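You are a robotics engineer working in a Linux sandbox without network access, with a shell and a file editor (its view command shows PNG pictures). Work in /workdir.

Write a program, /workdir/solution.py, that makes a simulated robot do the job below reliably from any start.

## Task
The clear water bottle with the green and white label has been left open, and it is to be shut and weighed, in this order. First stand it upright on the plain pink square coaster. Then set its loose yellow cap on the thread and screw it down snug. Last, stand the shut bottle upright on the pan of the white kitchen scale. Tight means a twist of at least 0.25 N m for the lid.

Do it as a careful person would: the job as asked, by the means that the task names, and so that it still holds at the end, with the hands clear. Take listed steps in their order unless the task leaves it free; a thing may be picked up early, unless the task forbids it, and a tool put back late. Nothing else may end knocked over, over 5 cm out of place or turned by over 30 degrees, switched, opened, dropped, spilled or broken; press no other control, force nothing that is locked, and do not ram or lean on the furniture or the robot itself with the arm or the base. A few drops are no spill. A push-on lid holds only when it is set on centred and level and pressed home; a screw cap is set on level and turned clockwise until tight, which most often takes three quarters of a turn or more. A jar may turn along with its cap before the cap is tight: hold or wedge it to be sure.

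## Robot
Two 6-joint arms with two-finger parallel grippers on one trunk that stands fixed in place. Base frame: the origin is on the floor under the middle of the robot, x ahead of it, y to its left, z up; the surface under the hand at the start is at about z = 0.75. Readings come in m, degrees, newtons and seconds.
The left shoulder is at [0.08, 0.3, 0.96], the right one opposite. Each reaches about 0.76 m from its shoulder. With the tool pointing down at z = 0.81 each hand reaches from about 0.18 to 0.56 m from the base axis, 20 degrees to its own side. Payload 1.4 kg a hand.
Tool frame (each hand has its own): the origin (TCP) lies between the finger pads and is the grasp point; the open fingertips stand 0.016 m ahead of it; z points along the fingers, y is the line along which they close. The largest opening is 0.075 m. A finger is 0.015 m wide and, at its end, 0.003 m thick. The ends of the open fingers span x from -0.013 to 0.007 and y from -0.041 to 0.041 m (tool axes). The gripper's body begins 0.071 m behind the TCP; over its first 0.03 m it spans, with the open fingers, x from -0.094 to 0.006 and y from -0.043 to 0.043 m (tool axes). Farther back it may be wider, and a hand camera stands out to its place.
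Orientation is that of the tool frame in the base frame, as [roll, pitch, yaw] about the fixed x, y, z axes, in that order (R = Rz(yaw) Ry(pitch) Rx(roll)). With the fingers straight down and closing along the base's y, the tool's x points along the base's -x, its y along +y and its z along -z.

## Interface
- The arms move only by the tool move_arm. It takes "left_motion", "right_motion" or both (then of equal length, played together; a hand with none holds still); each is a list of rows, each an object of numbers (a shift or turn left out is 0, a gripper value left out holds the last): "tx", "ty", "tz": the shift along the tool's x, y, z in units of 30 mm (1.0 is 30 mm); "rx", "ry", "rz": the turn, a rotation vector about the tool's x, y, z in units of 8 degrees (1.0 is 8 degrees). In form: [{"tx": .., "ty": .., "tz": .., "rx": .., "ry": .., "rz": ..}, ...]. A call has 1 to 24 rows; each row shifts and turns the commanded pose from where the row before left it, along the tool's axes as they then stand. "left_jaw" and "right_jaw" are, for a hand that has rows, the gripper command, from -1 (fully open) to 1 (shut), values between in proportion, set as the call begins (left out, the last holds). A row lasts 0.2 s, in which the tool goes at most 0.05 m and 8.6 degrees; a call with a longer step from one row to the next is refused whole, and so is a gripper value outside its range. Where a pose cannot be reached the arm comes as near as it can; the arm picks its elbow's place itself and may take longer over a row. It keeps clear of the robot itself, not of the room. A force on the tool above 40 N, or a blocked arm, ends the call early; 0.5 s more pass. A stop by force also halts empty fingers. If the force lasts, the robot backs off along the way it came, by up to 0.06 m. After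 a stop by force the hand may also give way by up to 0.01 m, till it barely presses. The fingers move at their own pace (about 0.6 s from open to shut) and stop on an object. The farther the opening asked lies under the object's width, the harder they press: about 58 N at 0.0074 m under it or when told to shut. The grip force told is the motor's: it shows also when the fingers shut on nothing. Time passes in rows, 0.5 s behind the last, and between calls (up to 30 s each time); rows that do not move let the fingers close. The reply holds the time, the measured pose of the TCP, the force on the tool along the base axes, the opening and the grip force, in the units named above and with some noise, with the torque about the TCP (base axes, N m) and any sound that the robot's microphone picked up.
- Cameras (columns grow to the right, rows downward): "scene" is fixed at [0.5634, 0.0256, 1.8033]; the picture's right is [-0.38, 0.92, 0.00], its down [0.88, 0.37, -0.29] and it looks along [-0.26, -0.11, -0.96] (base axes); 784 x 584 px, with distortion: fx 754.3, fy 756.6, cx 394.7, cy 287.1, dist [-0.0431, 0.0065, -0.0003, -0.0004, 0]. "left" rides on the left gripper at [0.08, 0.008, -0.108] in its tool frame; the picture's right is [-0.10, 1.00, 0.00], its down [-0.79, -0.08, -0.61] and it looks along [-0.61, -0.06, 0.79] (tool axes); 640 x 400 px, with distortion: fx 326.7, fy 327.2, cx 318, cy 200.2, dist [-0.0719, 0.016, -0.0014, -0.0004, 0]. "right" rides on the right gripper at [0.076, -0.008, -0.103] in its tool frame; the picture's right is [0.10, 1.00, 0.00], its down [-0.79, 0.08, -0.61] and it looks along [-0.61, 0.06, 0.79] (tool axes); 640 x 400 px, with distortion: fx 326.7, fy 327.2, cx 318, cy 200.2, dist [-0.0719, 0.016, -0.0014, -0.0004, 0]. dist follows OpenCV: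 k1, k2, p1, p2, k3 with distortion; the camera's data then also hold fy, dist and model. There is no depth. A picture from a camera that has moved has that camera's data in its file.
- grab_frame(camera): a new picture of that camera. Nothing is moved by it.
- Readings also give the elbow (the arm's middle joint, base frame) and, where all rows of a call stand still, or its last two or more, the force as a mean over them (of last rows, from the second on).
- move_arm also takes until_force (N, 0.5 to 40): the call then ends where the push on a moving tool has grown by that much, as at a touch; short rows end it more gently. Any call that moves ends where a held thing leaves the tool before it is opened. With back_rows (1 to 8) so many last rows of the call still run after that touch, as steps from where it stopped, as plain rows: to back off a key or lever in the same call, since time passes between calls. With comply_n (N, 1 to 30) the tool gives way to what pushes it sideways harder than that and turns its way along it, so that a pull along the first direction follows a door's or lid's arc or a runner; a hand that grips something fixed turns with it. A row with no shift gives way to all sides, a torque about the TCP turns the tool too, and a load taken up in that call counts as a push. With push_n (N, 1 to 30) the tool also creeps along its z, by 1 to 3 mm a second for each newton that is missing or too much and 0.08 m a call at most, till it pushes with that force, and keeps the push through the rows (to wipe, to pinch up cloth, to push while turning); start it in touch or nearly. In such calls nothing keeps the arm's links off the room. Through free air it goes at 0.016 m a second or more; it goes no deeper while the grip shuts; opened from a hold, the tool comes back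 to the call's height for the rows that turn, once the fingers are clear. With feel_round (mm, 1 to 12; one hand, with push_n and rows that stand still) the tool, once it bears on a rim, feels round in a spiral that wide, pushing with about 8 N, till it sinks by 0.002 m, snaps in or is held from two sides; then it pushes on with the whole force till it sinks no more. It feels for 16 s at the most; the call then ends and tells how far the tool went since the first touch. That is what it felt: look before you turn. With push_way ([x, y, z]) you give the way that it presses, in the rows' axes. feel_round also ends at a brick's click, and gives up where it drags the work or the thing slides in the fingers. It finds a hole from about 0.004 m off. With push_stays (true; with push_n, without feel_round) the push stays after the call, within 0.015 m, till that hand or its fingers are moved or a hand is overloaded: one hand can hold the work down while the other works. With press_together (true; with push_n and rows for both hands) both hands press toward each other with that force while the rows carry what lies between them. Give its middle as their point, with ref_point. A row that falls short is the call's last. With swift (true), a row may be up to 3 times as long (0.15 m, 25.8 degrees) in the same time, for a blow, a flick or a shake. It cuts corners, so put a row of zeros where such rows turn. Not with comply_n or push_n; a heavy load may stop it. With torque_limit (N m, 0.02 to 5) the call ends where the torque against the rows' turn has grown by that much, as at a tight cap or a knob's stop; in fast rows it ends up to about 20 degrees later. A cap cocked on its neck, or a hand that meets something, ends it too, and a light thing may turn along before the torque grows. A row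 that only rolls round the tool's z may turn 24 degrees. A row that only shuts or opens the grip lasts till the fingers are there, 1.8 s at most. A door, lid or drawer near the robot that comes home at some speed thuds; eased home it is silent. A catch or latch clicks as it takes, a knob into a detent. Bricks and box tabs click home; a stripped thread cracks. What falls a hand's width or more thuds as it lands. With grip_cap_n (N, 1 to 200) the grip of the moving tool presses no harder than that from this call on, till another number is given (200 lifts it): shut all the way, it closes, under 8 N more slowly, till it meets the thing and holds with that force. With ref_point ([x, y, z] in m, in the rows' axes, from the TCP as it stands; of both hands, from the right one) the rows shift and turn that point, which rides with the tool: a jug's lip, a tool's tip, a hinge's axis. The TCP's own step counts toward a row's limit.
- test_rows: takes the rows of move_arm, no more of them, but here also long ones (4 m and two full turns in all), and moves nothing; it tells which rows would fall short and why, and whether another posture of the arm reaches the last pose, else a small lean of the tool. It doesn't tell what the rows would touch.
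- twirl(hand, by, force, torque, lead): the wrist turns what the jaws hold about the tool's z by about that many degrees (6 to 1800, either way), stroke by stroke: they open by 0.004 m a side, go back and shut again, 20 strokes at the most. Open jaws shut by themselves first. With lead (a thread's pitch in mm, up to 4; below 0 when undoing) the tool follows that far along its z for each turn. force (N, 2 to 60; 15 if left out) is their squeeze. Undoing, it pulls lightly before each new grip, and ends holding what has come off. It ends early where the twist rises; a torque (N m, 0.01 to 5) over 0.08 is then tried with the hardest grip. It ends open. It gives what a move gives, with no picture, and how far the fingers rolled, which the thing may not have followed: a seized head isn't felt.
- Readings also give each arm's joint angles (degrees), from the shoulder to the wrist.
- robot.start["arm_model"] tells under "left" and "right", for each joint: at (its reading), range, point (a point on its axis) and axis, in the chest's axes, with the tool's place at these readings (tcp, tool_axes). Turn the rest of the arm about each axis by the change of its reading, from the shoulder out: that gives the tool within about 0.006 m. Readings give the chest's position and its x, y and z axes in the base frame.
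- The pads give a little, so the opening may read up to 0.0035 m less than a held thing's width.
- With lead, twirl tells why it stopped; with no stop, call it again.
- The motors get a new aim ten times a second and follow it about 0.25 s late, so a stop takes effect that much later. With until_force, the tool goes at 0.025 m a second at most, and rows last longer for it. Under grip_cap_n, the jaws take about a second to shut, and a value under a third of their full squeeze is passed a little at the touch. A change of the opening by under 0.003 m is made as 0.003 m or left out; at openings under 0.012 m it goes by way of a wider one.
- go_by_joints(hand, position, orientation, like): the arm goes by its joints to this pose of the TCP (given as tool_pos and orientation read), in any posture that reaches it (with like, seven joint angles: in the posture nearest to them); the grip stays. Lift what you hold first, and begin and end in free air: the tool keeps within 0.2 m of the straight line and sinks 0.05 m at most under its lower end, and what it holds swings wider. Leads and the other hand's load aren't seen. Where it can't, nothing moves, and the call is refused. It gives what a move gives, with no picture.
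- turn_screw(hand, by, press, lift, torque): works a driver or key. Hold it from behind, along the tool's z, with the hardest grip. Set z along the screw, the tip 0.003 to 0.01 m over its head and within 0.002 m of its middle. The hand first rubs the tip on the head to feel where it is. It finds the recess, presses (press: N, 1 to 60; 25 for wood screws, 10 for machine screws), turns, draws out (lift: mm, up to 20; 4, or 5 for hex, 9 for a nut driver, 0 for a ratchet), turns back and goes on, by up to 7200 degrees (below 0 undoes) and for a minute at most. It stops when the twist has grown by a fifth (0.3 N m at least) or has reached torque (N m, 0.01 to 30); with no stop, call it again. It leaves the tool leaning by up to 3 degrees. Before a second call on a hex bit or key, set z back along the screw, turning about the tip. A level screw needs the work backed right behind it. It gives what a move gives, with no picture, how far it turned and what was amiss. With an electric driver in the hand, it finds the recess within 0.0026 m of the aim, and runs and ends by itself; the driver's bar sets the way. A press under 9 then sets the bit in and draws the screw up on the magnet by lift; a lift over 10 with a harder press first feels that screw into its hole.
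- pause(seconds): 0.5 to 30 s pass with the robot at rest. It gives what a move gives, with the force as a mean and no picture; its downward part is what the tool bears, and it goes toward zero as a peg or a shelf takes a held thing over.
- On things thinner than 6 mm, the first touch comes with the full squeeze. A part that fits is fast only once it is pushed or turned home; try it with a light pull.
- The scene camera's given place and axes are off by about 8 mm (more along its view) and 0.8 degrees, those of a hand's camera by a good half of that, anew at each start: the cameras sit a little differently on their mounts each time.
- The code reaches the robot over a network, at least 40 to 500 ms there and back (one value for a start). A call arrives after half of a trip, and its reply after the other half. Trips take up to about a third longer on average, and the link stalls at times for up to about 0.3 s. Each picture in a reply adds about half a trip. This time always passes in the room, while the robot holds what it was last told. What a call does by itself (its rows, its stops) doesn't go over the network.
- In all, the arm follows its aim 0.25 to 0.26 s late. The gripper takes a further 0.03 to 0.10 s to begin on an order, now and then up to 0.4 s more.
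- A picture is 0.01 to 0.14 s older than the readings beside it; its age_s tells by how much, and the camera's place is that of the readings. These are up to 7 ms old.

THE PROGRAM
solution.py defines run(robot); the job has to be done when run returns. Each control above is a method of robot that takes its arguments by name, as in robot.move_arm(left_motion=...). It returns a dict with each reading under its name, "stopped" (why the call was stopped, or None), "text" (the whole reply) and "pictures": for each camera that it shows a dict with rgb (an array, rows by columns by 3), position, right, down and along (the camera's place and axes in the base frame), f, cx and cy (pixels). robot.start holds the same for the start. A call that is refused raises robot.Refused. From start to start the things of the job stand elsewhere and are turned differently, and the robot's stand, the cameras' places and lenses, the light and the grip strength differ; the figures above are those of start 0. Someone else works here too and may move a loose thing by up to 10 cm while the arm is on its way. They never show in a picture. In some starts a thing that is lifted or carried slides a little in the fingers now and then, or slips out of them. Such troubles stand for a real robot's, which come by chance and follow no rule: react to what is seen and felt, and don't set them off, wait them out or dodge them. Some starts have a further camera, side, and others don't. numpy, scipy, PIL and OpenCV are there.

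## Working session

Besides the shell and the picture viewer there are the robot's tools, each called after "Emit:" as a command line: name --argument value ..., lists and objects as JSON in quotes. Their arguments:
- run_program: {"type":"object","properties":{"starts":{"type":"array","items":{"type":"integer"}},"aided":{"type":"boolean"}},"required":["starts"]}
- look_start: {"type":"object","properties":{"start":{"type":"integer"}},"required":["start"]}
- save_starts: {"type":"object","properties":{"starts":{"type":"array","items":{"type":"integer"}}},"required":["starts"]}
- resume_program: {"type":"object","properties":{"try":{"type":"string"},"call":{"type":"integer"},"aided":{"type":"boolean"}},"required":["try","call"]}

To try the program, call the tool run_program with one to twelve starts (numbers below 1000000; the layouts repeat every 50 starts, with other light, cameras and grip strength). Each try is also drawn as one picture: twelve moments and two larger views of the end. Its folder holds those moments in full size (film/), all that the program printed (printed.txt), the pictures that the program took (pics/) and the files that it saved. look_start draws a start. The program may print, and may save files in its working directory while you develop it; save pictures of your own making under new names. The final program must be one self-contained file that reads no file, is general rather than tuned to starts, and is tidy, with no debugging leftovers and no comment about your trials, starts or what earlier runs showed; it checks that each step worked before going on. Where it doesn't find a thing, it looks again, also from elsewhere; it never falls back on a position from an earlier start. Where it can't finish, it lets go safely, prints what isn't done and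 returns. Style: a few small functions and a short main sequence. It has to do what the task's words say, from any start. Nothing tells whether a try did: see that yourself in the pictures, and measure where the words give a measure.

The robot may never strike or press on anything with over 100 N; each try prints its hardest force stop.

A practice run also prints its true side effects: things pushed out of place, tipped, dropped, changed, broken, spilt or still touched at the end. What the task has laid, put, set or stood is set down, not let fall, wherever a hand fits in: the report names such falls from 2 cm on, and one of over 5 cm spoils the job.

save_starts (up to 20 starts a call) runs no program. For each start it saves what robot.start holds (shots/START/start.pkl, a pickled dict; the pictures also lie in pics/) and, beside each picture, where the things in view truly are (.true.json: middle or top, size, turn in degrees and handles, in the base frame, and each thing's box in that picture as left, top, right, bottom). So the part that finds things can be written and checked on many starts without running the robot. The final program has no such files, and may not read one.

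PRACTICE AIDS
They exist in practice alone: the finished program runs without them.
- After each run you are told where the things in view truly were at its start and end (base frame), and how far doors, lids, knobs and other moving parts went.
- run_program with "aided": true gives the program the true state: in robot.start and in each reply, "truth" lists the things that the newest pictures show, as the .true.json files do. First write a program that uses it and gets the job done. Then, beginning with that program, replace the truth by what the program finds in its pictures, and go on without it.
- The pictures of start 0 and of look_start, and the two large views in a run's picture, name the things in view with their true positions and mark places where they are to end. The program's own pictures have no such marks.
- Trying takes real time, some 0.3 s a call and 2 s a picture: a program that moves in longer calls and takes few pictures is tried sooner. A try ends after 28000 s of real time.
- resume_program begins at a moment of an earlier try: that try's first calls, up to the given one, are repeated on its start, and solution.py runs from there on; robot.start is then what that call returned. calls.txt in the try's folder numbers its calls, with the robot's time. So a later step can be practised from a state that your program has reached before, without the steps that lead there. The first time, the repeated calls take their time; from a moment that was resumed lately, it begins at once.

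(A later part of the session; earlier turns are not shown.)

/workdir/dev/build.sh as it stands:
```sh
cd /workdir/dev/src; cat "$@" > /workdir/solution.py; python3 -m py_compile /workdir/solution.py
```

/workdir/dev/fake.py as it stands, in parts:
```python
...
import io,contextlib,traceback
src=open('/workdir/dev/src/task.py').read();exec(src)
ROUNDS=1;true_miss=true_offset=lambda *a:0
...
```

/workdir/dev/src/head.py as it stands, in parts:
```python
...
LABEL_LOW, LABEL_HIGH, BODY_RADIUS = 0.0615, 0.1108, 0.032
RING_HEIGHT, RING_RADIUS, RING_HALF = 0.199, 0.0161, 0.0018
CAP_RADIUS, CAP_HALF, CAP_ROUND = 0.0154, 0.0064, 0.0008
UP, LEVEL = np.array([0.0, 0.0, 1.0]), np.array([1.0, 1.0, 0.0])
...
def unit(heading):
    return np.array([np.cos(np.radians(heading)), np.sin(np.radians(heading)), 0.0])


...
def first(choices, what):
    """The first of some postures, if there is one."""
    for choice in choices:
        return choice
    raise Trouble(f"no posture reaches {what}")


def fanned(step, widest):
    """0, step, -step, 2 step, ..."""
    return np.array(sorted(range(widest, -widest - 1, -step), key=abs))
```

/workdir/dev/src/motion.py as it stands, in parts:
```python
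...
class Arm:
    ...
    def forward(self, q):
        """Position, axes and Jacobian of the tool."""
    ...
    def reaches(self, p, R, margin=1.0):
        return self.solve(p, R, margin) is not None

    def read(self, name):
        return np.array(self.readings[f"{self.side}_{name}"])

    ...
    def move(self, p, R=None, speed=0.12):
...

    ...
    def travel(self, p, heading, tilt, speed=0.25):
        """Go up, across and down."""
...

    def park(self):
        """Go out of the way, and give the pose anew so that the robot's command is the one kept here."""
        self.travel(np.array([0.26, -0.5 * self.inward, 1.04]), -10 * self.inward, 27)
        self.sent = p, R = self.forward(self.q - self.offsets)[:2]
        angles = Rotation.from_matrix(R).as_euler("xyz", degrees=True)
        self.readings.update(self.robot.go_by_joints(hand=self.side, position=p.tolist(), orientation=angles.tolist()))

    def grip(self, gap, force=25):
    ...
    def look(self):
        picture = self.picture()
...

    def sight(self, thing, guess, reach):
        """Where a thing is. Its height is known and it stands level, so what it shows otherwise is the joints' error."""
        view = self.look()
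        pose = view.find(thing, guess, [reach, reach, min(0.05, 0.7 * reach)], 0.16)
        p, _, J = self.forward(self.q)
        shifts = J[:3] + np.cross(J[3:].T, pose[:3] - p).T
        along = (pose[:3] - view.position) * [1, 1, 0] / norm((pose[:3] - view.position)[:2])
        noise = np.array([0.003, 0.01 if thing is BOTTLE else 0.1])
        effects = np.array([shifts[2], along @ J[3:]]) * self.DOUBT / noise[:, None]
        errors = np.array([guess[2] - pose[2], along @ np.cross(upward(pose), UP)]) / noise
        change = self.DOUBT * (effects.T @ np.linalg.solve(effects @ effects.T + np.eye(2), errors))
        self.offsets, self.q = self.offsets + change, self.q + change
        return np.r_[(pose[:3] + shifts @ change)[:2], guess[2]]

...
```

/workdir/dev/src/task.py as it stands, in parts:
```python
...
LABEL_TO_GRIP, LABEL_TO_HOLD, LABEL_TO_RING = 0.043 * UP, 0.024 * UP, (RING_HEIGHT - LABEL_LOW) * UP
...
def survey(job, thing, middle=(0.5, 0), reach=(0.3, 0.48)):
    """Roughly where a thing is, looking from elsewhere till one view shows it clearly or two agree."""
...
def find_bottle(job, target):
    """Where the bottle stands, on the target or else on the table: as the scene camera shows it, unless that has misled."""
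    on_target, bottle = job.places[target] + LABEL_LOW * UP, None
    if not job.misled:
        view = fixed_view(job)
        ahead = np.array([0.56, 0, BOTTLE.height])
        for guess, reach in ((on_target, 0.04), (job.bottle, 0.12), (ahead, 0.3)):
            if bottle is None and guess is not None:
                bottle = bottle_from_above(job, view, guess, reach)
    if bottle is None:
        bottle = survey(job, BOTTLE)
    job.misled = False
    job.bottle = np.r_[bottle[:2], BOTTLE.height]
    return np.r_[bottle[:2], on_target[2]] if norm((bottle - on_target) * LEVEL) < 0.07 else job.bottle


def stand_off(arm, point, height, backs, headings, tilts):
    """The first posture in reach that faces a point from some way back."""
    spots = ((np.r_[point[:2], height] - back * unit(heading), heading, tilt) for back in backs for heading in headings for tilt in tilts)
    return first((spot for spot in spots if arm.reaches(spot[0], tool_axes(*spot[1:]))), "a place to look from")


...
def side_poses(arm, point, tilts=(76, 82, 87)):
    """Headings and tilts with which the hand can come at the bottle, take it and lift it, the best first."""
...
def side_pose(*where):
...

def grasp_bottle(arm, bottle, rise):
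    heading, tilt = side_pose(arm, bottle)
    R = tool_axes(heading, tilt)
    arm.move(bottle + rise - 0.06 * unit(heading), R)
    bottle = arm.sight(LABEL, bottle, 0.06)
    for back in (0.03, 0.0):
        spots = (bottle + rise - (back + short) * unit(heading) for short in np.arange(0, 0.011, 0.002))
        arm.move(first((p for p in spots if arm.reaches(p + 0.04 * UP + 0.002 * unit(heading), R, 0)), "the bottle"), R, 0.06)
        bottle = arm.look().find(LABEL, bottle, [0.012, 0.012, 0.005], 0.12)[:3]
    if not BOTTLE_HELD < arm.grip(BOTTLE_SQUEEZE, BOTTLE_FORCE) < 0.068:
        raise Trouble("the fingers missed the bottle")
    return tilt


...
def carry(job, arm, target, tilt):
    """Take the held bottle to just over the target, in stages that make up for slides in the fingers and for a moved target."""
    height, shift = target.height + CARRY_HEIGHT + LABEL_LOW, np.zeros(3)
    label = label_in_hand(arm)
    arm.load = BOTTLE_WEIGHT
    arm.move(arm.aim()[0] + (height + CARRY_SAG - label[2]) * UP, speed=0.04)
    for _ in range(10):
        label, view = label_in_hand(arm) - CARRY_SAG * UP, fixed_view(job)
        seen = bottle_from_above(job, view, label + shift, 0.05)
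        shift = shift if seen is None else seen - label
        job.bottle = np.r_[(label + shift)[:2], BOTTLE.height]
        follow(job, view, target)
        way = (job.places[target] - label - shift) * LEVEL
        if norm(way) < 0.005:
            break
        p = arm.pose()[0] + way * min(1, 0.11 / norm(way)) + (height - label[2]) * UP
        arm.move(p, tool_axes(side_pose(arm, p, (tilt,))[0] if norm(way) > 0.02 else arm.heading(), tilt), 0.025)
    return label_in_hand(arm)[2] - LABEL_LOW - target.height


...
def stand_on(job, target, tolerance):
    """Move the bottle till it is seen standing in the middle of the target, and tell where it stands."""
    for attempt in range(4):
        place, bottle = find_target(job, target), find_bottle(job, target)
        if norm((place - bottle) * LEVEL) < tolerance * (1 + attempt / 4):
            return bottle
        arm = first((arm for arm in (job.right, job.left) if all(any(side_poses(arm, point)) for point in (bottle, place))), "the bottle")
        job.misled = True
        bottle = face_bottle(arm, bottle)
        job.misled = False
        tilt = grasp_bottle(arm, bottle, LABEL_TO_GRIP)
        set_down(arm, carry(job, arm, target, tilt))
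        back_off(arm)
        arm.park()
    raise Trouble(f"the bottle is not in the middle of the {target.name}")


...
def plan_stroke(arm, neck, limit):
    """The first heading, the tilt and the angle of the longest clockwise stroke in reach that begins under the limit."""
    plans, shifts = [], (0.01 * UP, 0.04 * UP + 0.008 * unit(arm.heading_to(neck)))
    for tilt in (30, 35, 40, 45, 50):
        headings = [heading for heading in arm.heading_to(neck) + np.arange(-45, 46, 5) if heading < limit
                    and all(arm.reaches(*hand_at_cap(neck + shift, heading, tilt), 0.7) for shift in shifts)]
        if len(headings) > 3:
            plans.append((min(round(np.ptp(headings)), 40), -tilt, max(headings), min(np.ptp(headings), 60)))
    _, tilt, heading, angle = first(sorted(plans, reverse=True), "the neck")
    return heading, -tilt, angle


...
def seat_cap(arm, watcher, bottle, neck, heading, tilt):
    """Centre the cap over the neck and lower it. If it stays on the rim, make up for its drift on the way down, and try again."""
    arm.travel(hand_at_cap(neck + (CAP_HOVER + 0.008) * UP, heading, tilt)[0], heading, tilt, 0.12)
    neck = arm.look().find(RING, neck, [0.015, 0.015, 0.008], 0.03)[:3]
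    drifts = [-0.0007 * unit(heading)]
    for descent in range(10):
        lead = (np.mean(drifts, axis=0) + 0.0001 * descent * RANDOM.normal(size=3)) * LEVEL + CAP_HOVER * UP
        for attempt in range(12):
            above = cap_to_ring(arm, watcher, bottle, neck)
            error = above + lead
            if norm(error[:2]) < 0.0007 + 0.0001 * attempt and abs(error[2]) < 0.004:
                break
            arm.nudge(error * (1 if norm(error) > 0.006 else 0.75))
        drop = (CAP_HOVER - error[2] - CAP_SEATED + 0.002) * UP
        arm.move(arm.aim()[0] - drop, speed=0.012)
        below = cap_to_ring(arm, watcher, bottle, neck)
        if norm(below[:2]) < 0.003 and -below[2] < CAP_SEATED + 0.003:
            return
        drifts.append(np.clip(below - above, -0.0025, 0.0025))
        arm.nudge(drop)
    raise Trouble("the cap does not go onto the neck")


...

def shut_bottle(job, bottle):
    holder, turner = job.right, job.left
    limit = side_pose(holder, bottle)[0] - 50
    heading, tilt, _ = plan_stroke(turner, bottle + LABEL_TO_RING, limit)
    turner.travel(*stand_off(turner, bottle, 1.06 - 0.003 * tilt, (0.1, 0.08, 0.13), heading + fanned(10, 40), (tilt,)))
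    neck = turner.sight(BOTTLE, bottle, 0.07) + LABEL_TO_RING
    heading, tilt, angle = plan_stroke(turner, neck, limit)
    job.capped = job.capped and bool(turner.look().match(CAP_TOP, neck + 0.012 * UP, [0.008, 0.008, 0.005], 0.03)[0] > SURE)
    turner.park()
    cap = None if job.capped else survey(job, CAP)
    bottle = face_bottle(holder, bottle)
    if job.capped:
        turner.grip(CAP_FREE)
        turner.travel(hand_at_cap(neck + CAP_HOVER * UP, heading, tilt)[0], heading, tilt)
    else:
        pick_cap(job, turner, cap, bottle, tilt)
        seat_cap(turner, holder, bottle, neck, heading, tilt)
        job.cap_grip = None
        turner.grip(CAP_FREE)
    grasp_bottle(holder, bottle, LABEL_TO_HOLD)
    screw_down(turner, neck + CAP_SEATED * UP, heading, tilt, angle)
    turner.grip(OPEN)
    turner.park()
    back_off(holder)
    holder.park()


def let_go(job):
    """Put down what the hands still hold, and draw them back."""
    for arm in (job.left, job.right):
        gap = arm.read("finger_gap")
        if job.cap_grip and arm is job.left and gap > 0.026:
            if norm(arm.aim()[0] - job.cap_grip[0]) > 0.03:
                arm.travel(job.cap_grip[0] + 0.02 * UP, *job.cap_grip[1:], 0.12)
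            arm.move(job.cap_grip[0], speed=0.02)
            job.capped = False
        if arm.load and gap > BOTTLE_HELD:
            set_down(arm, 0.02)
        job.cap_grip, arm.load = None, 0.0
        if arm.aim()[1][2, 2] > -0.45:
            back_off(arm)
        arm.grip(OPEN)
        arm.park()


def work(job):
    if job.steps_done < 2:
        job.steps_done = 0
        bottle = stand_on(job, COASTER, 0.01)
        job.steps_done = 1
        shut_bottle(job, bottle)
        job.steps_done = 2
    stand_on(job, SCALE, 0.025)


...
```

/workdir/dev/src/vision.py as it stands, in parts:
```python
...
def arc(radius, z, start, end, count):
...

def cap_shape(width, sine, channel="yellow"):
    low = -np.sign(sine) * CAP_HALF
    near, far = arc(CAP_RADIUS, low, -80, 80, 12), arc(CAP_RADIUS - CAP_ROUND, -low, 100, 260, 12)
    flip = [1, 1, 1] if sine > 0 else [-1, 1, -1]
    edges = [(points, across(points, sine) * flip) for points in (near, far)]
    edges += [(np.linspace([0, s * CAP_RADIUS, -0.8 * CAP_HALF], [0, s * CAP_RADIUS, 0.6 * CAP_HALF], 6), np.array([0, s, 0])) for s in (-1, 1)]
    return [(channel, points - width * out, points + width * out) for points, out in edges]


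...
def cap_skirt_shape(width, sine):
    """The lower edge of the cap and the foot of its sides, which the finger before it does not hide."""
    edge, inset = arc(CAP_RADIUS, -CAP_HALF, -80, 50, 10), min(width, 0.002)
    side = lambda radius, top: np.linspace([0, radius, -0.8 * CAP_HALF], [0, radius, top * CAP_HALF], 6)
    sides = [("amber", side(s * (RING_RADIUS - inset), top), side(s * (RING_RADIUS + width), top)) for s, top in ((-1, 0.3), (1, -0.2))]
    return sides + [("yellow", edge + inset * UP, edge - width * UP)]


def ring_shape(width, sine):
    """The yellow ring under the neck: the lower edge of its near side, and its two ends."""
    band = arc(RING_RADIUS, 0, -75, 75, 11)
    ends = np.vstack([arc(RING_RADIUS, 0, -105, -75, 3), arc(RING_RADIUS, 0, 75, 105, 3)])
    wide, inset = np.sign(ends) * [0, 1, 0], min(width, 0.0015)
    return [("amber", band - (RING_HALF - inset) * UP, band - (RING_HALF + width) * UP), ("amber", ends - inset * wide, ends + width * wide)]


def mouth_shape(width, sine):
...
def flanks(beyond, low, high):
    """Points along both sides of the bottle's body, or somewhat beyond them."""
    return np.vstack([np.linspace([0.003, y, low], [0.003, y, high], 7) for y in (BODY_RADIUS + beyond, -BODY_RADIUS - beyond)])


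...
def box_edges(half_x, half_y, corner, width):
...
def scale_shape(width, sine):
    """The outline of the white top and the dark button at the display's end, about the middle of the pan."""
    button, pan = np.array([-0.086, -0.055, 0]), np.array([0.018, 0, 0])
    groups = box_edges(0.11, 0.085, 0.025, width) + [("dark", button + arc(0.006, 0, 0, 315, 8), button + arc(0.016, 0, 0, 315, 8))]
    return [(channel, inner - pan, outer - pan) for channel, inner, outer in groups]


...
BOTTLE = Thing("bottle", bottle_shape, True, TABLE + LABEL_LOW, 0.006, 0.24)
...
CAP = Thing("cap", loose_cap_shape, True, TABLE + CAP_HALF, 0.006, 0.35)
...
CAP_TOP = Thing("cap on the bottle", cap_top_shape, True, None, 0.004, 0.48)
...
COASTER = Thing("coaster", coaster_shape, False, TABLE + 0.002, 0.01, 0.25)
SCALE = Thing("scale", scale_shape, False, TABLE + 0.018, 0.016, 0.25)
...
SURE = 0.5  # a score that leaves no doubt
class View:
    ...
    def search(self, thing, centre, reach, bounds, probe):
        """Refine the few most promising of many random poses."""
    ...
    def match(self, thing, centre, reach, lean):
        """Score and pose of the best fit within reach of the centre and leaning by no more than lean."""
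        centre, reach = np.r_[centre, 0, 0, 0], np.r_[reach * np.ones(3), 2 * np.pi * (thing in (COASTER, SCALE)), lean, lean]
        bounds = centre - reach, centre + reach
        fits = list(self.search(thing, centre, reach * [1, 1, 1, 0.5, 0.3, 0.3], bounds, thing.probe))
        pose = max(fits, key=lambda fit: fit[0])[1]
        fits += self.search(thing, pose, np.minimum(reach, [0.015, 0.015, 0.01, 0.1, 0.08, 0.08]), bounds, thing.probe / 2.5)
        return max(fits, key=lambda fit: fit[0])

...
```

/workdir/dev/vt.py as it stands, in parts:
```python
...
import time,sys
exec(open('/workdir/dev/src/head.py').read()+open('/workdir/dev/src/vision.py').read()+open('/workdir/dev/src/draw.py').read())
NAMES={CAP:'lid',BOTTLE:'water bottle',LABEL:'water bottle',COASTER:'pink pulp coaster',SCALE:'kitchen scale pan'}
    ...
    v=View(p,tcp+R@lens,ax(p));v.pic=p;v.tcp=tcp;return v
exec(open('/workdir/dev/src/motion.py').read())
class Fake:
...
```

```bash
cd /workdir/dev; mkdir -p old/src8; cp src/*.py old/src8/; python3 - <<'EOF'
import re
def sub(path, pairs):
    s = open(path).read()
    for a, b in pairs:
        assert s.count(a) == 1, (path, a, s.count(a))
        s = s.replace(a, b)
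    open(path, "w").write(s)

sub("src/vision.py", [
("""    edges += [(np.linspace([0, s * CAP_RADIUS, -0.8 * CAP_HALF], [0, s * CAP_RADIUS, 0.6 * CAP_HALF], 6), np.array([0, s, 0])) for s in (-1, 1)]
""", """    edges += [(cap_side(s * CAP_RADIUS, 0.6), np.array([0, s, 0])) for s in (-1, 1)]
"""),
("""def cap_shape(width, sine, channel="yellow"):
""", """def cap_side(y, top):
    return np.linspace([0, y, -0.8 * CAP_HALF], [0, y, top * CAP_HALF], 6)


def cap_shape(width, sine, channel="yellow"):
"""),
("""    side = lambda radius, top: np.linspace([0, radius, -0.8 * CAP_HALF], [0, radius, top * CAP_HALF], 6)
    sides = [("amber", side(s * (RING_RADIUS - inset), top), side(s * (RING_RADIUS + width), top)) for s, top in ((-1, 0.3), (1, -0.2))]
""", """    sides = [("amber", cap_side(s * (RING_RADIUS - inset), top), cap_side(s * (RING_RADIUS + width), top))
             for s, top in ((-1, 0.3), (1, -0.2))]
"""),
("""    return [("amber", band - (RING_HALF - inset) * UP, band - (RING_HALF + width) * UP), ("amber", ends - inset * wide, ends + width * wide)]
""", """    return [("amber", band - (RING_HALF - inset) * UP, band - (RING_HALF + width) * UP),
            ("amber", ends - inset * wide, ends + width * wide)]
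"""),
("""    return np.vstack([np.linspace([0.003, y, low], [0.003, y, high], 7) for y in (BODY_RADIUS + beyond, -BODY_RADIUS - beyond)])
""", """    radius = BODY_RADIUS + beyond
    return np.vstack([np.linspace([0.003, y, low], [0.003, y, high], 7) for y in (radius, -radius)])
"""),
("""    groups = box_edges(0.11, 0.085, 0.025, width) + [("dark", button + arc(0.006, 0, 0, 315, 8), button + arc(0.016, 0, 0, 315, 8))]
""", """    groups = box_edges(0.11, 0.085, 0.025, width)
    groups += [("dark", button + arc(0.006, 0, 0, 315, 8), button + arc(0.016, 0, 0, 315, 8))]
"""),
("""        centre, reach = np.r_[centre, 0, 0, 0], np.r_[reach * np.ones(3), 2 * np.pi * (thing in (COASTER, SCALE)), lean, lean]
""", """        yaw = 2 * np.pi * (thing in (COASTER, SCALE))
        centre, reach = np.r_[centre, 0, 0, 0], np.r_[reach * np.ones(3), yaw, lean, lean]
"""),
("""        fits += self.search(thing, pose, np.minimum(reach, [0.015, 0.015, 0.01, 0.1, 0.08, 0.08]), bounds, thing.probe / 2.5)
""", """        near = np.minimum(reach, [0.015, 0.015, 0.01, 0.1, 0.08, 0.08])
        fits += self.search(thing, pose, near, bounds, thing.probe / 2.5)
"""),
])

sub("src/motion.py", [
("""        self.sent = p, R = self.forward(self.q - self.offsets)[:2]
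        angles = Rotation.from_matrix(R).as_euler("xyz", degrees=True)
        self.readings.update(self.robot.go_by_joints(hand=self.side, position=p.tolist(), orientation=angles.tolist()))
""", """        p, R, _ = self.forward(self.q - self.offsets)
        angles = Rotation.from_matrix(R).as_euler("xyz", degrees=True).tolist()
        with suppress(self.robot.Refused):
            self.readings.update(self.robot.go_by_joints(hand=self.side, position=p.tolist(), orientation=angles))
            self.sent = p, R
"""),
('''        """Where a thing is. Its height is known and it stands level, so what it shows otherwise is the joints' error."""
''', '''        """Where a thing is. It stands level at a known height, so what it shows otherwise is the joints' error."""
'''),
])

sub("src/task.py", [
('''    """Where the bottle stands, on the target or else on the table: as the scene camera shows it, unless that has misled."""
''', '''    """Where the bottle stands, on the target or the table: as the scene camera shows it, unless that has misled."""
'''),
("""    spots = ((np.r_[point[:2], height] - back * unit(heading), heading, tilt) for back in backs for heading in headings for tilt in tilts)
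""", """    spots = ((np.r_[point[:2], height] - back * unit(heading), heading, tilt)
             for back in backs for heading in headings for tilt in tilts)
"""),
("""def grasp_bottle(arm, bottle, rise):
""", '''def grasp_bottle(arm, bottle, rise):
    """Close in on the bottle from the side, looking anew at each stage, shut the fingers on it, and tell their tilt."""
'''),
("""        arm.move(first((p for p in spots if arm.reaches(p + 0.04 * UP + 0.002 * unit(heading), R, 0)), "the bottle"), R, 0.06)
""", """        spots = (p for p in spots if arm.reaches(p + 0.04 * UP + 0.002 * unit(heading), R, 0))
        arm.move(first(spots, "the bottle"), R, 0.06)
"""),
('''    """Take the held bottle to just over the target, in stages that make up for slides in the fingers and for a moved target."""
''', '''    """Take the held bottle to just over the target, and tell how high over it the bottle hangs.

    It goes in stages, which make up for slides in the fingers and for a moved target.
    """
'''),
("""        arm = first((arm for arm in (job.right, job.left) if all(any(side_poses(arm, point)) for point in (bottle, place))), "the bottle")
""", """        arms = (arm for arm in (job.right, job.left) if any(side_poses(arm, bottle)) and any(side_poses(arm, place)))
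        arm = first(arms, "both the bottle and its place")
"""),
('''    """The first heading, the tilt and the angle of the longest clockwise stroke in reach that begins under the limit."""
''', '''    """First heading, tilt and angle of the longest clockwise stroke in reach that begins under the limit."""
'''),
('''    """Centre the cap over the neck and lower it. If it stays on the rim, make up for its drift on the way down, and try again."""
''', '''    """Centre the cap over the neck and lower it. If it stays on the rim, make up for its drift and try again."""
'''),
("""def shut_bottle(job, bottle):
    holder, turner = job.right, job.left
    limit = side_pose(holder, bottle)[0] - 50
    heading, tilt, _ = plan_stroke(turner, bottle + LABEL_TO_RING, limit)
    turner.travel(*stand_off(turner, bottle, 1.06 - 0.003 * tilt, (0.1, 0.08, 0.13), heading + fanned(10, 40), (tilt,)))
    neck = turner.sight(BOTTLE, bottle, 0.07) + LABEL_TO_RING
    heading, tilt, angle = plan_stroke(turner, neck, limit)
    job.capped = job.capped and bool(turner.look().match(CAP_TOP, neck + 0.012 * UP, [0.008, 0.008, 0.005], 0.03)[0] > SURE)
    turner.park()
    cap = None if job.capped else survey(job, CAP)
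""", '''def inspect_neck(job, arm, bottle, limit):
    """Look at the bottle with the hand that is to turn: is the cap on, where is the neck, and which stroke fits."""
    heading, tilt, _ = plan_stroke(arm, bottle + LABEL_TO_RING, limit)
    arm.travel(*stand_off(arm, bottle, 1.06 - 0.003 * tilt, (0.1, 0.08, 0.13), heading + fanned(10, 40), (tilt,)))
    neck = arm.sight(BOTTLE, bottle, 0.07) + LABEL_TO_RING
    stroke = plan_stroke(arm, neck, limit)
    if job.capped:
        job.capped = bool(arm.look().match(CAP_TOP, neck + 0.012 * UP, [0.008, 0.008, 0.005], 0.03)[0] > SURE)
    arm.park()
    return neck, stroke


def shut_bottle(job, bottle):
    """The left hand sets the cap on and turns it. The right one first watches it, and then holds the bottle."""
    holder, turner = job.right, job.left
    neck, (heading, tilt, angle) = inspect_neck(job, turner, bottle, side_pose(holder, bottle)[0] - 50)
    cap = None if job.capped else survey(job, CAP)
'''),
("""def let_go(job):
""", """# The job

def let_go(job):
"""),
("""def work(job):
""", '''def work(job):
    """The three steps. Till the cap is tight, each new round first makes sure of the bottle on the coaster."""
'''),
])
EOF
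bash build.sh head.py vision.py motion.py task.py; awk 'length>120{print FILENAME": "FNR": "length}' src/head.py src/vision.py src/motion.py src/task.py; python3 -m pyflakes /workdir/solution.py 2>&1 | head; python3 fake.py 0.015 | tail -5; wc -l /workdir/solution.py
```

```text
python3.13: No module named pyflakes
jitter 0.015

906 /workdir/solution.py
```

```bash
cd /workdir/dev; cat fake.py | head -80; grep -n "cap_side" -n ../solution.py
```

```text
"""Kinematic dry run over the layouts: vision returns the truth, the arms follow exactly."""
import sys;sys.path.insert(0,'/workdir/dev')
from vt import *
import io,contextlib,traceback
src=open('/workdir/dev/src/task.py').read();exec(src)
ROUNDS=1;true_miss=true_offset=lambda *a:0
def dry(n,jit):
    T=start_truth(n);rb=Fake(n);job=Job(rb);rng=np.random.default_rng(n+int(jit*1e4))
    J=lambda:np.r_[rng.uniform(-1,1,2)*jit,0]
    W=dict(b=np.r_[T['water bottle']['centre'][:2],BOTTLE.height]+J(),cap=np.array(T['lid']['centre'])+J(),held=None,n=0)
    P={COASTER:np.r_[T['pink pulp coaster']['centre'][:2],COASTER.height]+J(),SCALE:np.r_[T['kitchen scale pan']['top'][:2],SCALE.height]+J()}
    def send(s,rows,**o):
        if W['held']: W['b']=W['held'].aim()[0]-LABEL_TO_GRIP
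    Arm.send=send;Arm.pose=lambda s:s.aim()
    Arm.park=lambda s:s.travel(np.array([0.26,-0.5*s.inward,1.04]),-10*s.inward,27)
    def grip(s,gap,force=25):
        side=s.aim()[1][2,2]>-.45
        if side: W['held']=None if gap>.06 else s
        return .061 if side and gap<.06 else gap or .031
    Arm.grip=grip;Arm.sight=lambda s,t,g,r:g
    def read(s,n): W["n"]+=1;return .031 if n=="finger_gap" else np.array([0,0,(W["n"]>12)*1.])
    Arm.read=read
    class V:
        def find(s,t,c,r,l=0): return np.r_[c,0,0,0]
        def match(s,t,c,r,l=0): return 0,0
    Arm.look=lambda s:V()
    G=globals();G['fixed_view']=lambda *a:V();G['check_cap']=lambda j:0;G['follow']=lambda *a:True
    G['survey']=lambda job,t,*a:W['cap'] if t is CAP else P[t]
    G['bottle_from_above']=lambda j,v,g,r:W['b'];G['label_in_hand']=lambda a:W['b']
    def c2r(arm,w,b,neck):
        p,R=arm.aim();return neck-(p+R@[.007,0,.016]+.003*unit(arm.heading())+.002*UP)
    G['cap_to_ring']=c2r
    try:
        with contextlib.redirect_stdout(io.StringIO()):
            job.left.park();job.right.park();work(job)
    except Exception as e: return f"{n} {e} "+'>'.join(f.name for f in traceback.extract_tb(e.__traceback__)[1:])+f" b{W['b'][:2]*100} cap{W['cap'][:2]*100}"
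if __name__=='__main__':
    from multiprocessing import Pool
    with Pool(2) as Q:
        for jit in map(float,sys.argv[1:]): print('jitter',jit);print('\n'.join(r for r in Q.starmap(dry,[(n,jit) for n in range(40)]) if r))
76:def cap_side(y, top):
85:    edges += [(cap_side(s * CAP_RADIUS, 0.6), np.array([0, s, 0])) for s in (-1, 1)]
107:    sides = [("amber", cap_side(s * (RING_RADIUS - inset), top), cap_side(s * (RING_RADIUS + width), top))
```

Emit:
run_program --starts '[103,112,124,138]' --aided false

```text
start 103: the program ran to its end; ended at 323 s after 209 calls; force stops 0; side effects: none; picture: runs/037_start103/film.png
truly, at the start (base frame, m): water bottle middle [0.576, 0.016, 0.856], turned -63.0 degrees; pink pulp coaster middle [0.39, 0.151, 0.751], turned -106.0 degrees; kitchen scale pan top [0.498, -0.182, 0.768], turned -90.0 degrees; kitchen scale tare button middle [0.394, -0.237, 0.769], slid to -0.0 (shut 0.0, open 0.002); lid middle [0.48, 0.288, 0.756], turned -90.0 degrees; kitchen scale middle [0.48, -0.182, 0.759], turned -90.0 degrees; pink cards in an open sleeve middle [0.42, -0.55, 0.751], turned -90.0 degrees; middle bench drawer middle [0.528, 0.251, 0.63], slid to 0.0 (shut 0.0, open 0.36); rough cream art board middle [0.655, 0.26, 0.751], turned -88.0 degrees; right bench drawer middle [0.528, -0.364, 0.63], slid to 0.0 (shut 0.0, open 0.36); blank art board middle [0.66, 0.41, 0.751], turned -92.0 degrees; sponge middle [0.65, 0.115, 0.766]; blue wave gift box lid middle [0.64, -0.59, 0.779], turned -88.0 degrees; blank art board middle [0.66, 0.56, 0.751], turned -87.0 degrees; blue wave gift box middle [0.64, -0.59, 0.77], turned -88.0 degrees; dish of rice paste middle [0.83, 0.29, 0.761],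 turned -90.0 degrees
truly, at the end (base frame, m): water bottle middle [0.487, -0.181, 0.874], turned -71.0 degrees; pink pulp coaster middle [0.39, 0.151, 0.751], turned -107.0 degrees; kitchen scale pan top [0.498, -0.182, 0.768], turned -90.0 degrees; pink cards in an open sleeve middle [0.42, -0.55, 0.751], turned -90.0 degrees; lid middle [0.487, -0.181, 0.978], turned -18.0 degrees; kitchen scale tare button middle [0.394, -0.237, 0.769], slid to -0.0 (shut 0.0, open 0.002)
truly, parts that move: kitchen scale tare button slides from 0 (shut) to 2 (open) mm: -0 at the start, -0 to -0 on the way, -0 at the end; middle bench drawer slides from 0 (shut) to 360 (open) mm: 0 at the start, 0 to 0 on the way, 0 at the end; right bench drawer slides from 0 (shut) to 360 (open) mm: 0 at the start, 0 to 0 on the way, 0 at the end

start 112: the program ran to its end; ended at 366 s after 236 calls; force stops 0; side effects: none; picture: runs/037_start112/film.png
truly, at the start (base frame, m): water bottle middle [0.429, 0.047, 0.856], turned 163.0 degrees; pink pulp coaster middle [0.45, 0.236, 0.751], turned -91.0 degrees; kitchen scale pan top [0.448, -0.116, 0.768], turned -90.0 degrees; lid middle [0.43, 0.354, 0.756], turned -90.0 degrees; kitchen scale tare button middle [0.344, -0.171, 0.769], slid to -0.0 (shut 0.0, open 0.002); kitchen scale middle [0.43, -0.116, 0.759], turned -90.0 degrees; pink cards in an open sleeve middle [0.37, -0.5, 0.751], turned -90.0 degrees; rough cream art board middle [0.605, 0.31, 0.751], turned -88.0 degrees; sponge middle [0.6, 0.165, 0.766]; blank art board middle [0.61, 0.46, 0.751], turned -92.0 degrees; blue wave gift box lid middle [0.59, -0.54, 0.779], turned -88.0 degrees; blue wave gift box middle [0.59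, -0.54, 0.77], turned -88.0 degrees; blank art board middle [0.61, 0.61, 0.751], turned -87.0 degrees; dish of rice paste middle [0.78, 0.34, 0.761], turned -90.0 degrees; rinsing bowl middle [0.78, 0.18, 0.784], turned -90.0 degrees
truly, at the end (base frame, m): water bottle middle [0.422, -0.114, 0.874], turned -162.0 degrees; pink pulp coaster middle [0.449, 0.237, 0.751], turned -91.0 degrees; pink cards in an open sleeve middle [0.37, -0.5, 0.751], turned -90.0 degrees; blue wave gift box lid middle [0.59, -0.54, 0.779], turned -88.0 degrees; lid middle [0.422, -0.114, 0.978], turned 23.0 degrees; blue wave gift box middle [0.59, -0.54, 0.77], turned -88.0 degrees; kitchen scale tare button middle [0.344, -0.171, 0.769], slid to -0.0 (shut 0.0, open 0.002)
truly, parts that move: kitchen scale tare button slides from 0 (shut) to 2 (open) mm: -0 at the start, -0 to -0 on the way, -0 at the end; middle bench drawer slides from 0 (shut) to 360 (open) mm: 0 at the start, 0 to 0 on the way, 0 at the end
Trouble: the right arm was stopped: stopped in row 8 (right hand): the held thing left the tool; the commanded pose is now the measured one

start 124: the program ran to its end; ended at 328 s after 234 calls; force stops 0; side effects: none; picture: runs/037_start124/film.png
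truly, at the start (base frame, m): water bottle middle [0.624, -0.007, 0.856], turned -50.0 degrees; pink pulp coaster middle [0.438, 0.066, 0.751], turned 42.0 degrees; kitchen scale pan top [0.498, -0.279, 0.768], turned -90.0 degrees; kitchen scale tare button middle [0.394, -0.334, 0.769], slid to -0.0 (shut 0.0, open 0.002); kitchen scale middle [0.48, -0.279, 0.759], turned -90.0 degrees; lid middle [0.48, 0.191, 0.756], turned -90.0 degrees; pink cards in an open sleeve middle [0.42, -0.45, 0.751], turned -90.0 degrees; right bench drawer middle [0.528, -0.264, 0.63], slid to 0.0 (shut 0.0, open 0.36); middle bench drawer middle [0.528, 0.351, 0.63], slid to 0.0 (shut 0.0, open 0.36); sponge middle [0.65, 0.215, 0.766]; rough cream art board middle [0.655, 0.36, 0.751], turned -88.0 degrees; blue wave gift box lid middle [0.64, -0.49, 0.779], turned -88.0 degrees; blue wave gift box middle [0.64, -0.49, 0.77], turned -88.0 degrees; blank art board middle [0.66, 0.51, 0.751], turned -92.0 degrees
truly, at the end (base frame, m): water bottle middle [0.499, -0.268, 0.874], turned -44.0 degrees; pink pulp coaster middle [0.438, 0.066, 0.751], turned 41.0 degrees; kitchen scale pan top [0.498, -0.279, 0.768], turned -90.0 degrees; pink cards in an open sleeve middle [0.42, -0.45, 0.751], turned -90.0 degrees; lid middle [0.499, -0.268, 0.978], turned 0.0 degrees; kitchen scale tare button middle [0.394, -0.334, 0.769], slid to -0.0 (shut 0.0, open 0.002); kitchen scale middle [0.48, -0.279, 0.759], turned -90.0 degrees; blue wave gift box lid middle [0.64, -0.49, 0.779], turned -88.0 degrees
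truly, parts that move: kitchen scale tare button slides from 0 (shut) to 2 (open) mm: -0 at the start, -0 to -0 on the way, -0 at the end; right bench drawer slides from 0 (shut) to 360 (open) mm: 0 at the start, 0 to 0 on the way, 0 at the end; middle bench drawer slides from 0 (shut) to 360 (open) mm: 0 at the start, 0 to 0 on the way, 0 at the end; sealer arm turns from -28 (shut) to 0 (open) degrees: -28 at the start, -28 to -28 on the way, -28 at the end; sealer timer dial turns from -60 (shut) to 60 (open) degrees: -60 at the start, -60 to -60 on the way, -60 at the end
Trouble: the right arm was stopped: stopped in row 6 (right hand): the held thing left the tool; the commanded pose is now the measured one

start 138: the program ran to its end; ended at 402 s after 241 calls; force stops 0; side effects: none; picture: runs/037_start138/film.png
truly, at the start (base frame, m): water bottle middle [0.456, 0.006, 0.856], turned 127.0 degrees; pink pulp coaster middle [0.518, 0.148, 0.751], turned -146.0 degrees; kitchen scale pan top [0.498, -0.21, 0.768], turned -90.0 degrees; kitchen scale tare button middle [0.394, -0.265, 0.769], slid to -0.0 (shut 0.0, open 0.002); lid middle [0.48, 0.26, 0.756], turned -90.0 degrees; kitchen scale middle [0.48, -0.21, 0.759], turned -90.0 degrees; pink cards in an open sleeve middle [0.42, -0.5, 0.751], turned -90.0 degrees; rough cream art board middle [0.655, 0.31, 0.751], turned -88.0 degrees; sponge middle [0.65, 0.165, 0.766]; blank art board middle [0.66, 0.46, 0.751], turned -92.0 degrees; blue wave gift box lid middle [0.64, -0.54, 0.779], turned -88.0 degrees; blue wave gift box middle [0.64, -0.54, 0.77], turned -88.0 degrees; blank art board middle [0.66, 0.61, 0.751], turned -87.0 degrees
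truly, at the end (base frame, m): water bottle middle [0.492, -0.206, 0.874], turned 115.0 degrees; pink pulp coaster middle [0.518, 0.148, 0.751], turned -146.0 degrees; kitchen scale pan top [0.498, -0.21, 0.768], turned -90.0 degrees; pink cards in an open sleeve middle [0.42, -0.5, 0.751], turned -90.0 degrees; lid middle [0.492, -0.206, 0.978], turned -6.0 degrees; kitchen scale tare button middle [0.394, -0.265, 0.769], slid to -0.0 (shut 0.0, open 0.002); kitchen scale middle [0.48, -0.21, 0.759], turned -90.0 degrees; blue wave gift box lid middle [0.64, -0.54, 0.779], turned -88.0 degrees
truly, parts that move: kitchen scale tare button slides from 0 (shut) to 2 (open) mm: -0 at the start, -0 to -0 on the way, -0 at the end; middle bench drawer slides from 0 (shut) to 360 (open) mm: 0 at the start, 0 to 0 on the way, 0 at the end
Trouble: the bottle is not where it was expected
```

```bash
cd /workdir/runs; for s in 103 112 124 138; do echo == $s; cat 037_start$s/printed.txt | cut -c1-200; done; ls 037_start138 037_start138/pics | head -80; sed -n 1,60p 037_start138/calls.txt | cut -c1-110
```

```text
== 103
== 112
Trouble: the right arm was stopped: stopped in row 8 (right hand): the held thing left the tool; the commanded pose is now the measured one
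== 124
Trouble: the right arm was stopped: stopped in row 6 (right hand): the held thing left the tool; the commanded pose is now the measured one
== 138
Trouble: the bottle is not where it was expected
037_start138:
calls.txt
film
film.png
pics
printed.txt
solution.py

037_start138/pics:
000_left.json
000_left.png
000_right.json
000_right.png
000_scene.json
000_scene.png
001_left.json
001_left.png
002_right.json
002_right.png
013_scene.json
013_scene.png
014_scene.json
014_scene.png
016_right.json
016_right.png
020_right.json
020_right.png
025_right.json
025_right.png
027_right.json
027_right.png
030_right.json
030_right.png
032_right.json
032_right.png
035_right.json
035_right.png
037_right.json
037_right.png
038_scene.json
038_scene.png
041_right.json
041_right.png
042_scene.json
042_scene.png
044_right.json
044_right.png
045_scene.json
045_scene.png
046_right.json
046_right.png
058_scene.json
058_scene.png
059_scene.json
059_scene.png
063_left.json
063_left.png
068_scene.json
068_scene.png
070_right.json
070_right.png
074_right.json
074_right.png
079_right.json
079_right.png
084_right.json
084_right.png
094_scene.json
094_scene.png
095_scene.json
095_scene.png
098_left.json
098_left.png
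103_scene.json
103_scene.png
105_right.json
105_right.png
109_right.json
109_right.png
113_right.json
1 0.2 s grab_frame
2 1.0 s grab_frame
3 2.7 s move_arm
4 5.0 s move_arm
5 7.4 s move_arm
6 8.3 s go_by_joints
7 9.5 s move_arm
8 11.9 s move_arm
9 14.3 s move_arm
10 15.2 s go_by_joints
11 15.5 s grab_frame
12 16.3 s grab_frame
13 20.8 s move_arm
14 21.1 s grab_frame
15 23.3 s move_arm
16 24.9 s move_arm
17 25.1 s grab_frame
18 27.4 s move_arm
19 28.6 s move_arm
20 30.2 s move_arm
21 30.4 s grab_frame
22 33.3 s move_arm
23 33.6 s grab_frame
24 35.7 s move_arm
25 36.0 s grab_frame
26 38.2 s move_arm
27 38.4 s grab_frame
28 41.4 s move_arm
29 41.6 s grab_frame
30 44.2 s move_arm
31 44.5 s grab_frame
32 45.4 s grab_frame
33 51.9 s move_arm
34 52.1 s grab_frame
35 53.0 s grab_frame
36 56.7 s move_arm
37 57.0 s grab_frame
38 57.9 s grab_frame
39 59.0 s grab_frame
40 61.8 s move_arm
41 63.0 s move_arm
42 64.3 s move_arm
43 66.5 s move_arm
44 68.5 s move_arm
45 70.0 s move_arm
46 75.2 s move_arm
47 76.1 s go_by_joints
48 76.4 s grab_frame
49 77.2 s grab_frame
50 81.5 s move_arm
51 82.8 s move_arm
52 83.1 s grab_frame
53 85.3 s move_arm
54 88.9 s move_arm
55 89.9 s go_by_joints
56 90.1 s grab_frame
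57 95.0 s move_arm
58 95.3 s grab_frame
59 98.2 s move_arm
60 99.7 s move_arm
```

View /workdir/runs/037_start138/film.png

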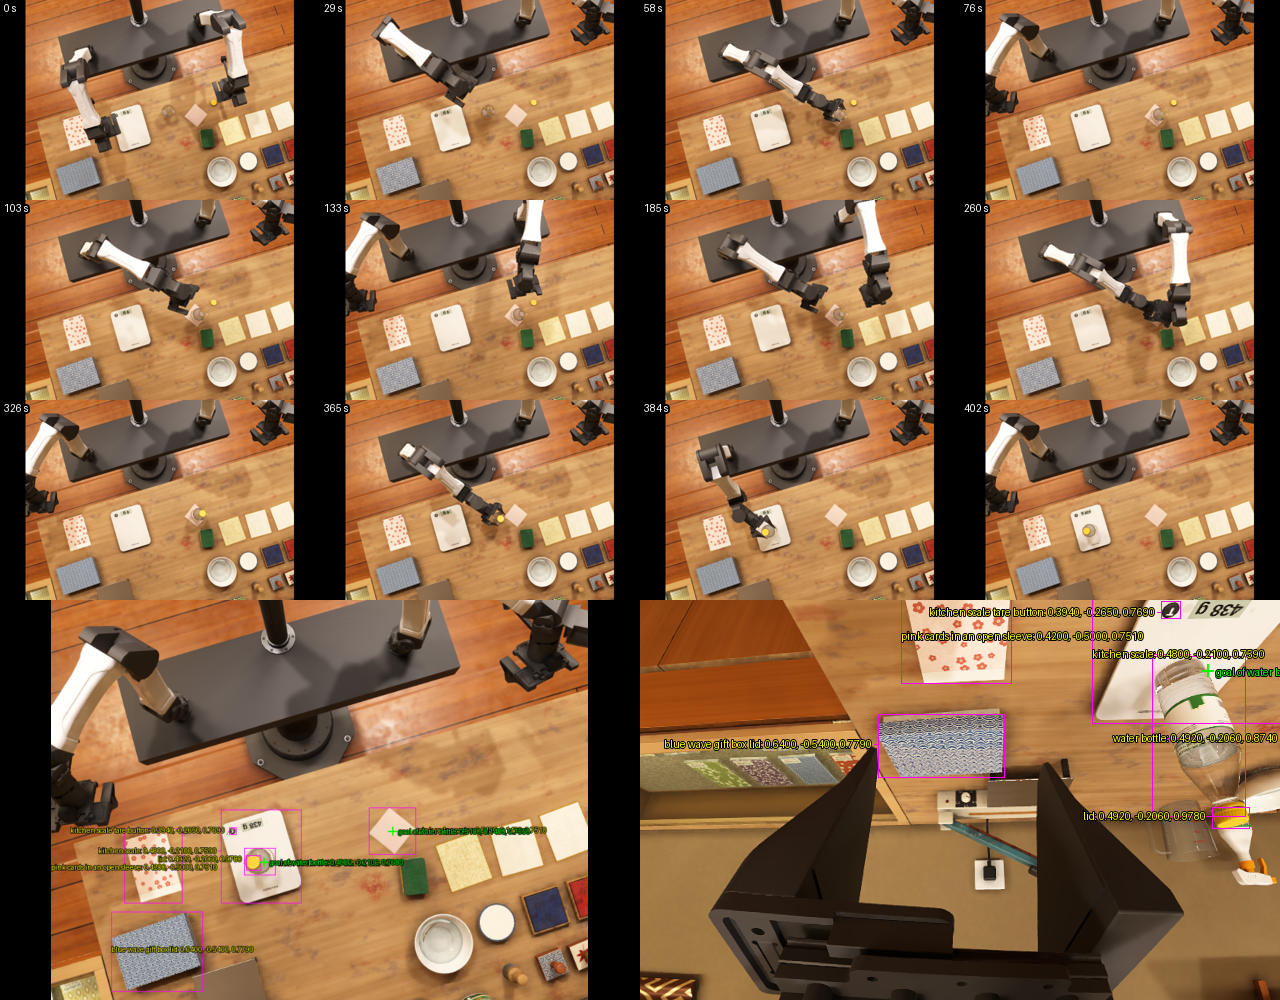

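```bash
cd /workdir/runs/037_start138/pics; python3 - <<'EOF'
from PIL import Image
fs=['070_right','074_right','079_right','084_right','105_right','109_right']
W=Image.new('RGB',(640*2,400*3))
for i,f in enumerate(fs): W.paste(Image.open(f+'.png').convert('RGB'),(640*(i%2),400*(i//2)))
W.save('/tmp/m.png')
EOF
cat /workdir/dev/vt.py | head -60; cat 084_right.json
```

```text
from data import *
import time,sys
exec(open('/workdir/dev/src/head.py').read()+open('/workdir/dev/src/vision.py').read()+open('/workdir/dev/src/draw.py').read())
NAMES={CAP:'lid',BOTTLE:'water bottle',LABEL:'water bottle',COASTER:'pink pulp coaster',SCALE:'kitchen scale pan'}
def true(sh,k):
    n=NAMES[k]
    return np.r_[sh['T'][n]['top' if k is SCALE else 'centre'][:2],k.height] if n in sh['T'] else None
def view(sh):
    p=sh['pic'];v=View(p,np.array(p['position']),np.array([p['right'],p['down'],p['along']]));v.pic=p;return v
THINGS={t.name:t for t in (CAP_AFAR,AXIS,MOUTH,CAP_NEAR,BOTTLE,LABEL,RING,CAP,CAP_TOP,CAP_SKIRT,COASTER,SCALE,FINGERS)}
def logs(pat):
    for f in sorted(glob.glob(f'/workdir/runs/{pat}*/log.pkl')):
        for i,e in enumerate(pickle.load(open(f,'rb'))['log']):
            e['run']=f.split('/')[3].replace('_start','s');e['i']=i;yield e
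def lview(e):
    p=dict(e['pic'],rgb=cv2.imdecode(e['pic']['png'],1));v=View(p,*e['args']);v.pic=p;return v
_SH={}
def hview(sh):
    """hand view with fingertip shift; also TCP"""
    k=sh['start'],sh['cam'];ax=lambda p:np.array([p['right'],p['down'],p['along']])
    if k not in _SH:
        d=pickle.load(open(f'/workdir/shots/{k[0]}/start.pkl','rb'));p=d['pictures'][k[1]]
        R=Rotation.from_euler('xyz',d[k[1]+'_orientation'],degrees=True).as_matrix();m=(np.array(p['position'])-d[k[1]+'_tool_pos'])@R;A=ax(p)@R
        s,pose=View(p,m,A).match(FINGERS,np.zeros(3),.018,0);_SH[k]=m,A,m-pose[:3],s
    m,A,lens,s=_SH[k];p=sh['pic'];R=ax(p).T@A;tcp=p['position']-R@m
    v=View(p,tcp+R@lens,ax(p));v.pic=p;v.tcp=tcp;return v
exec(open('/workdir/dev/src/motion.py').read())
class Fake:
    def __init__(s,n): s.start=pickle.load(open(f'/workdir/shots/{n}/start.pkl','rb'))
def arm_of(n,side):
    r=Fake(n);return Arm(r,side,dict(r.start))
{"position": [0.3901, 0.0241, 0.9717], "right": [-0.7539, 0.6474, -0.1116], "down": [-0.1073, 0.0462, 0.9932], "along": [0.6482, 0.7607, 0.0346], "f": 326.7, "cx": 318.0, "cy": 200.2, "fy": 327.2, "dist": [-0.0719, 0.016, -0.0014, -0.0004, 0], "model": "radial", "age_s": 0.036}
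```

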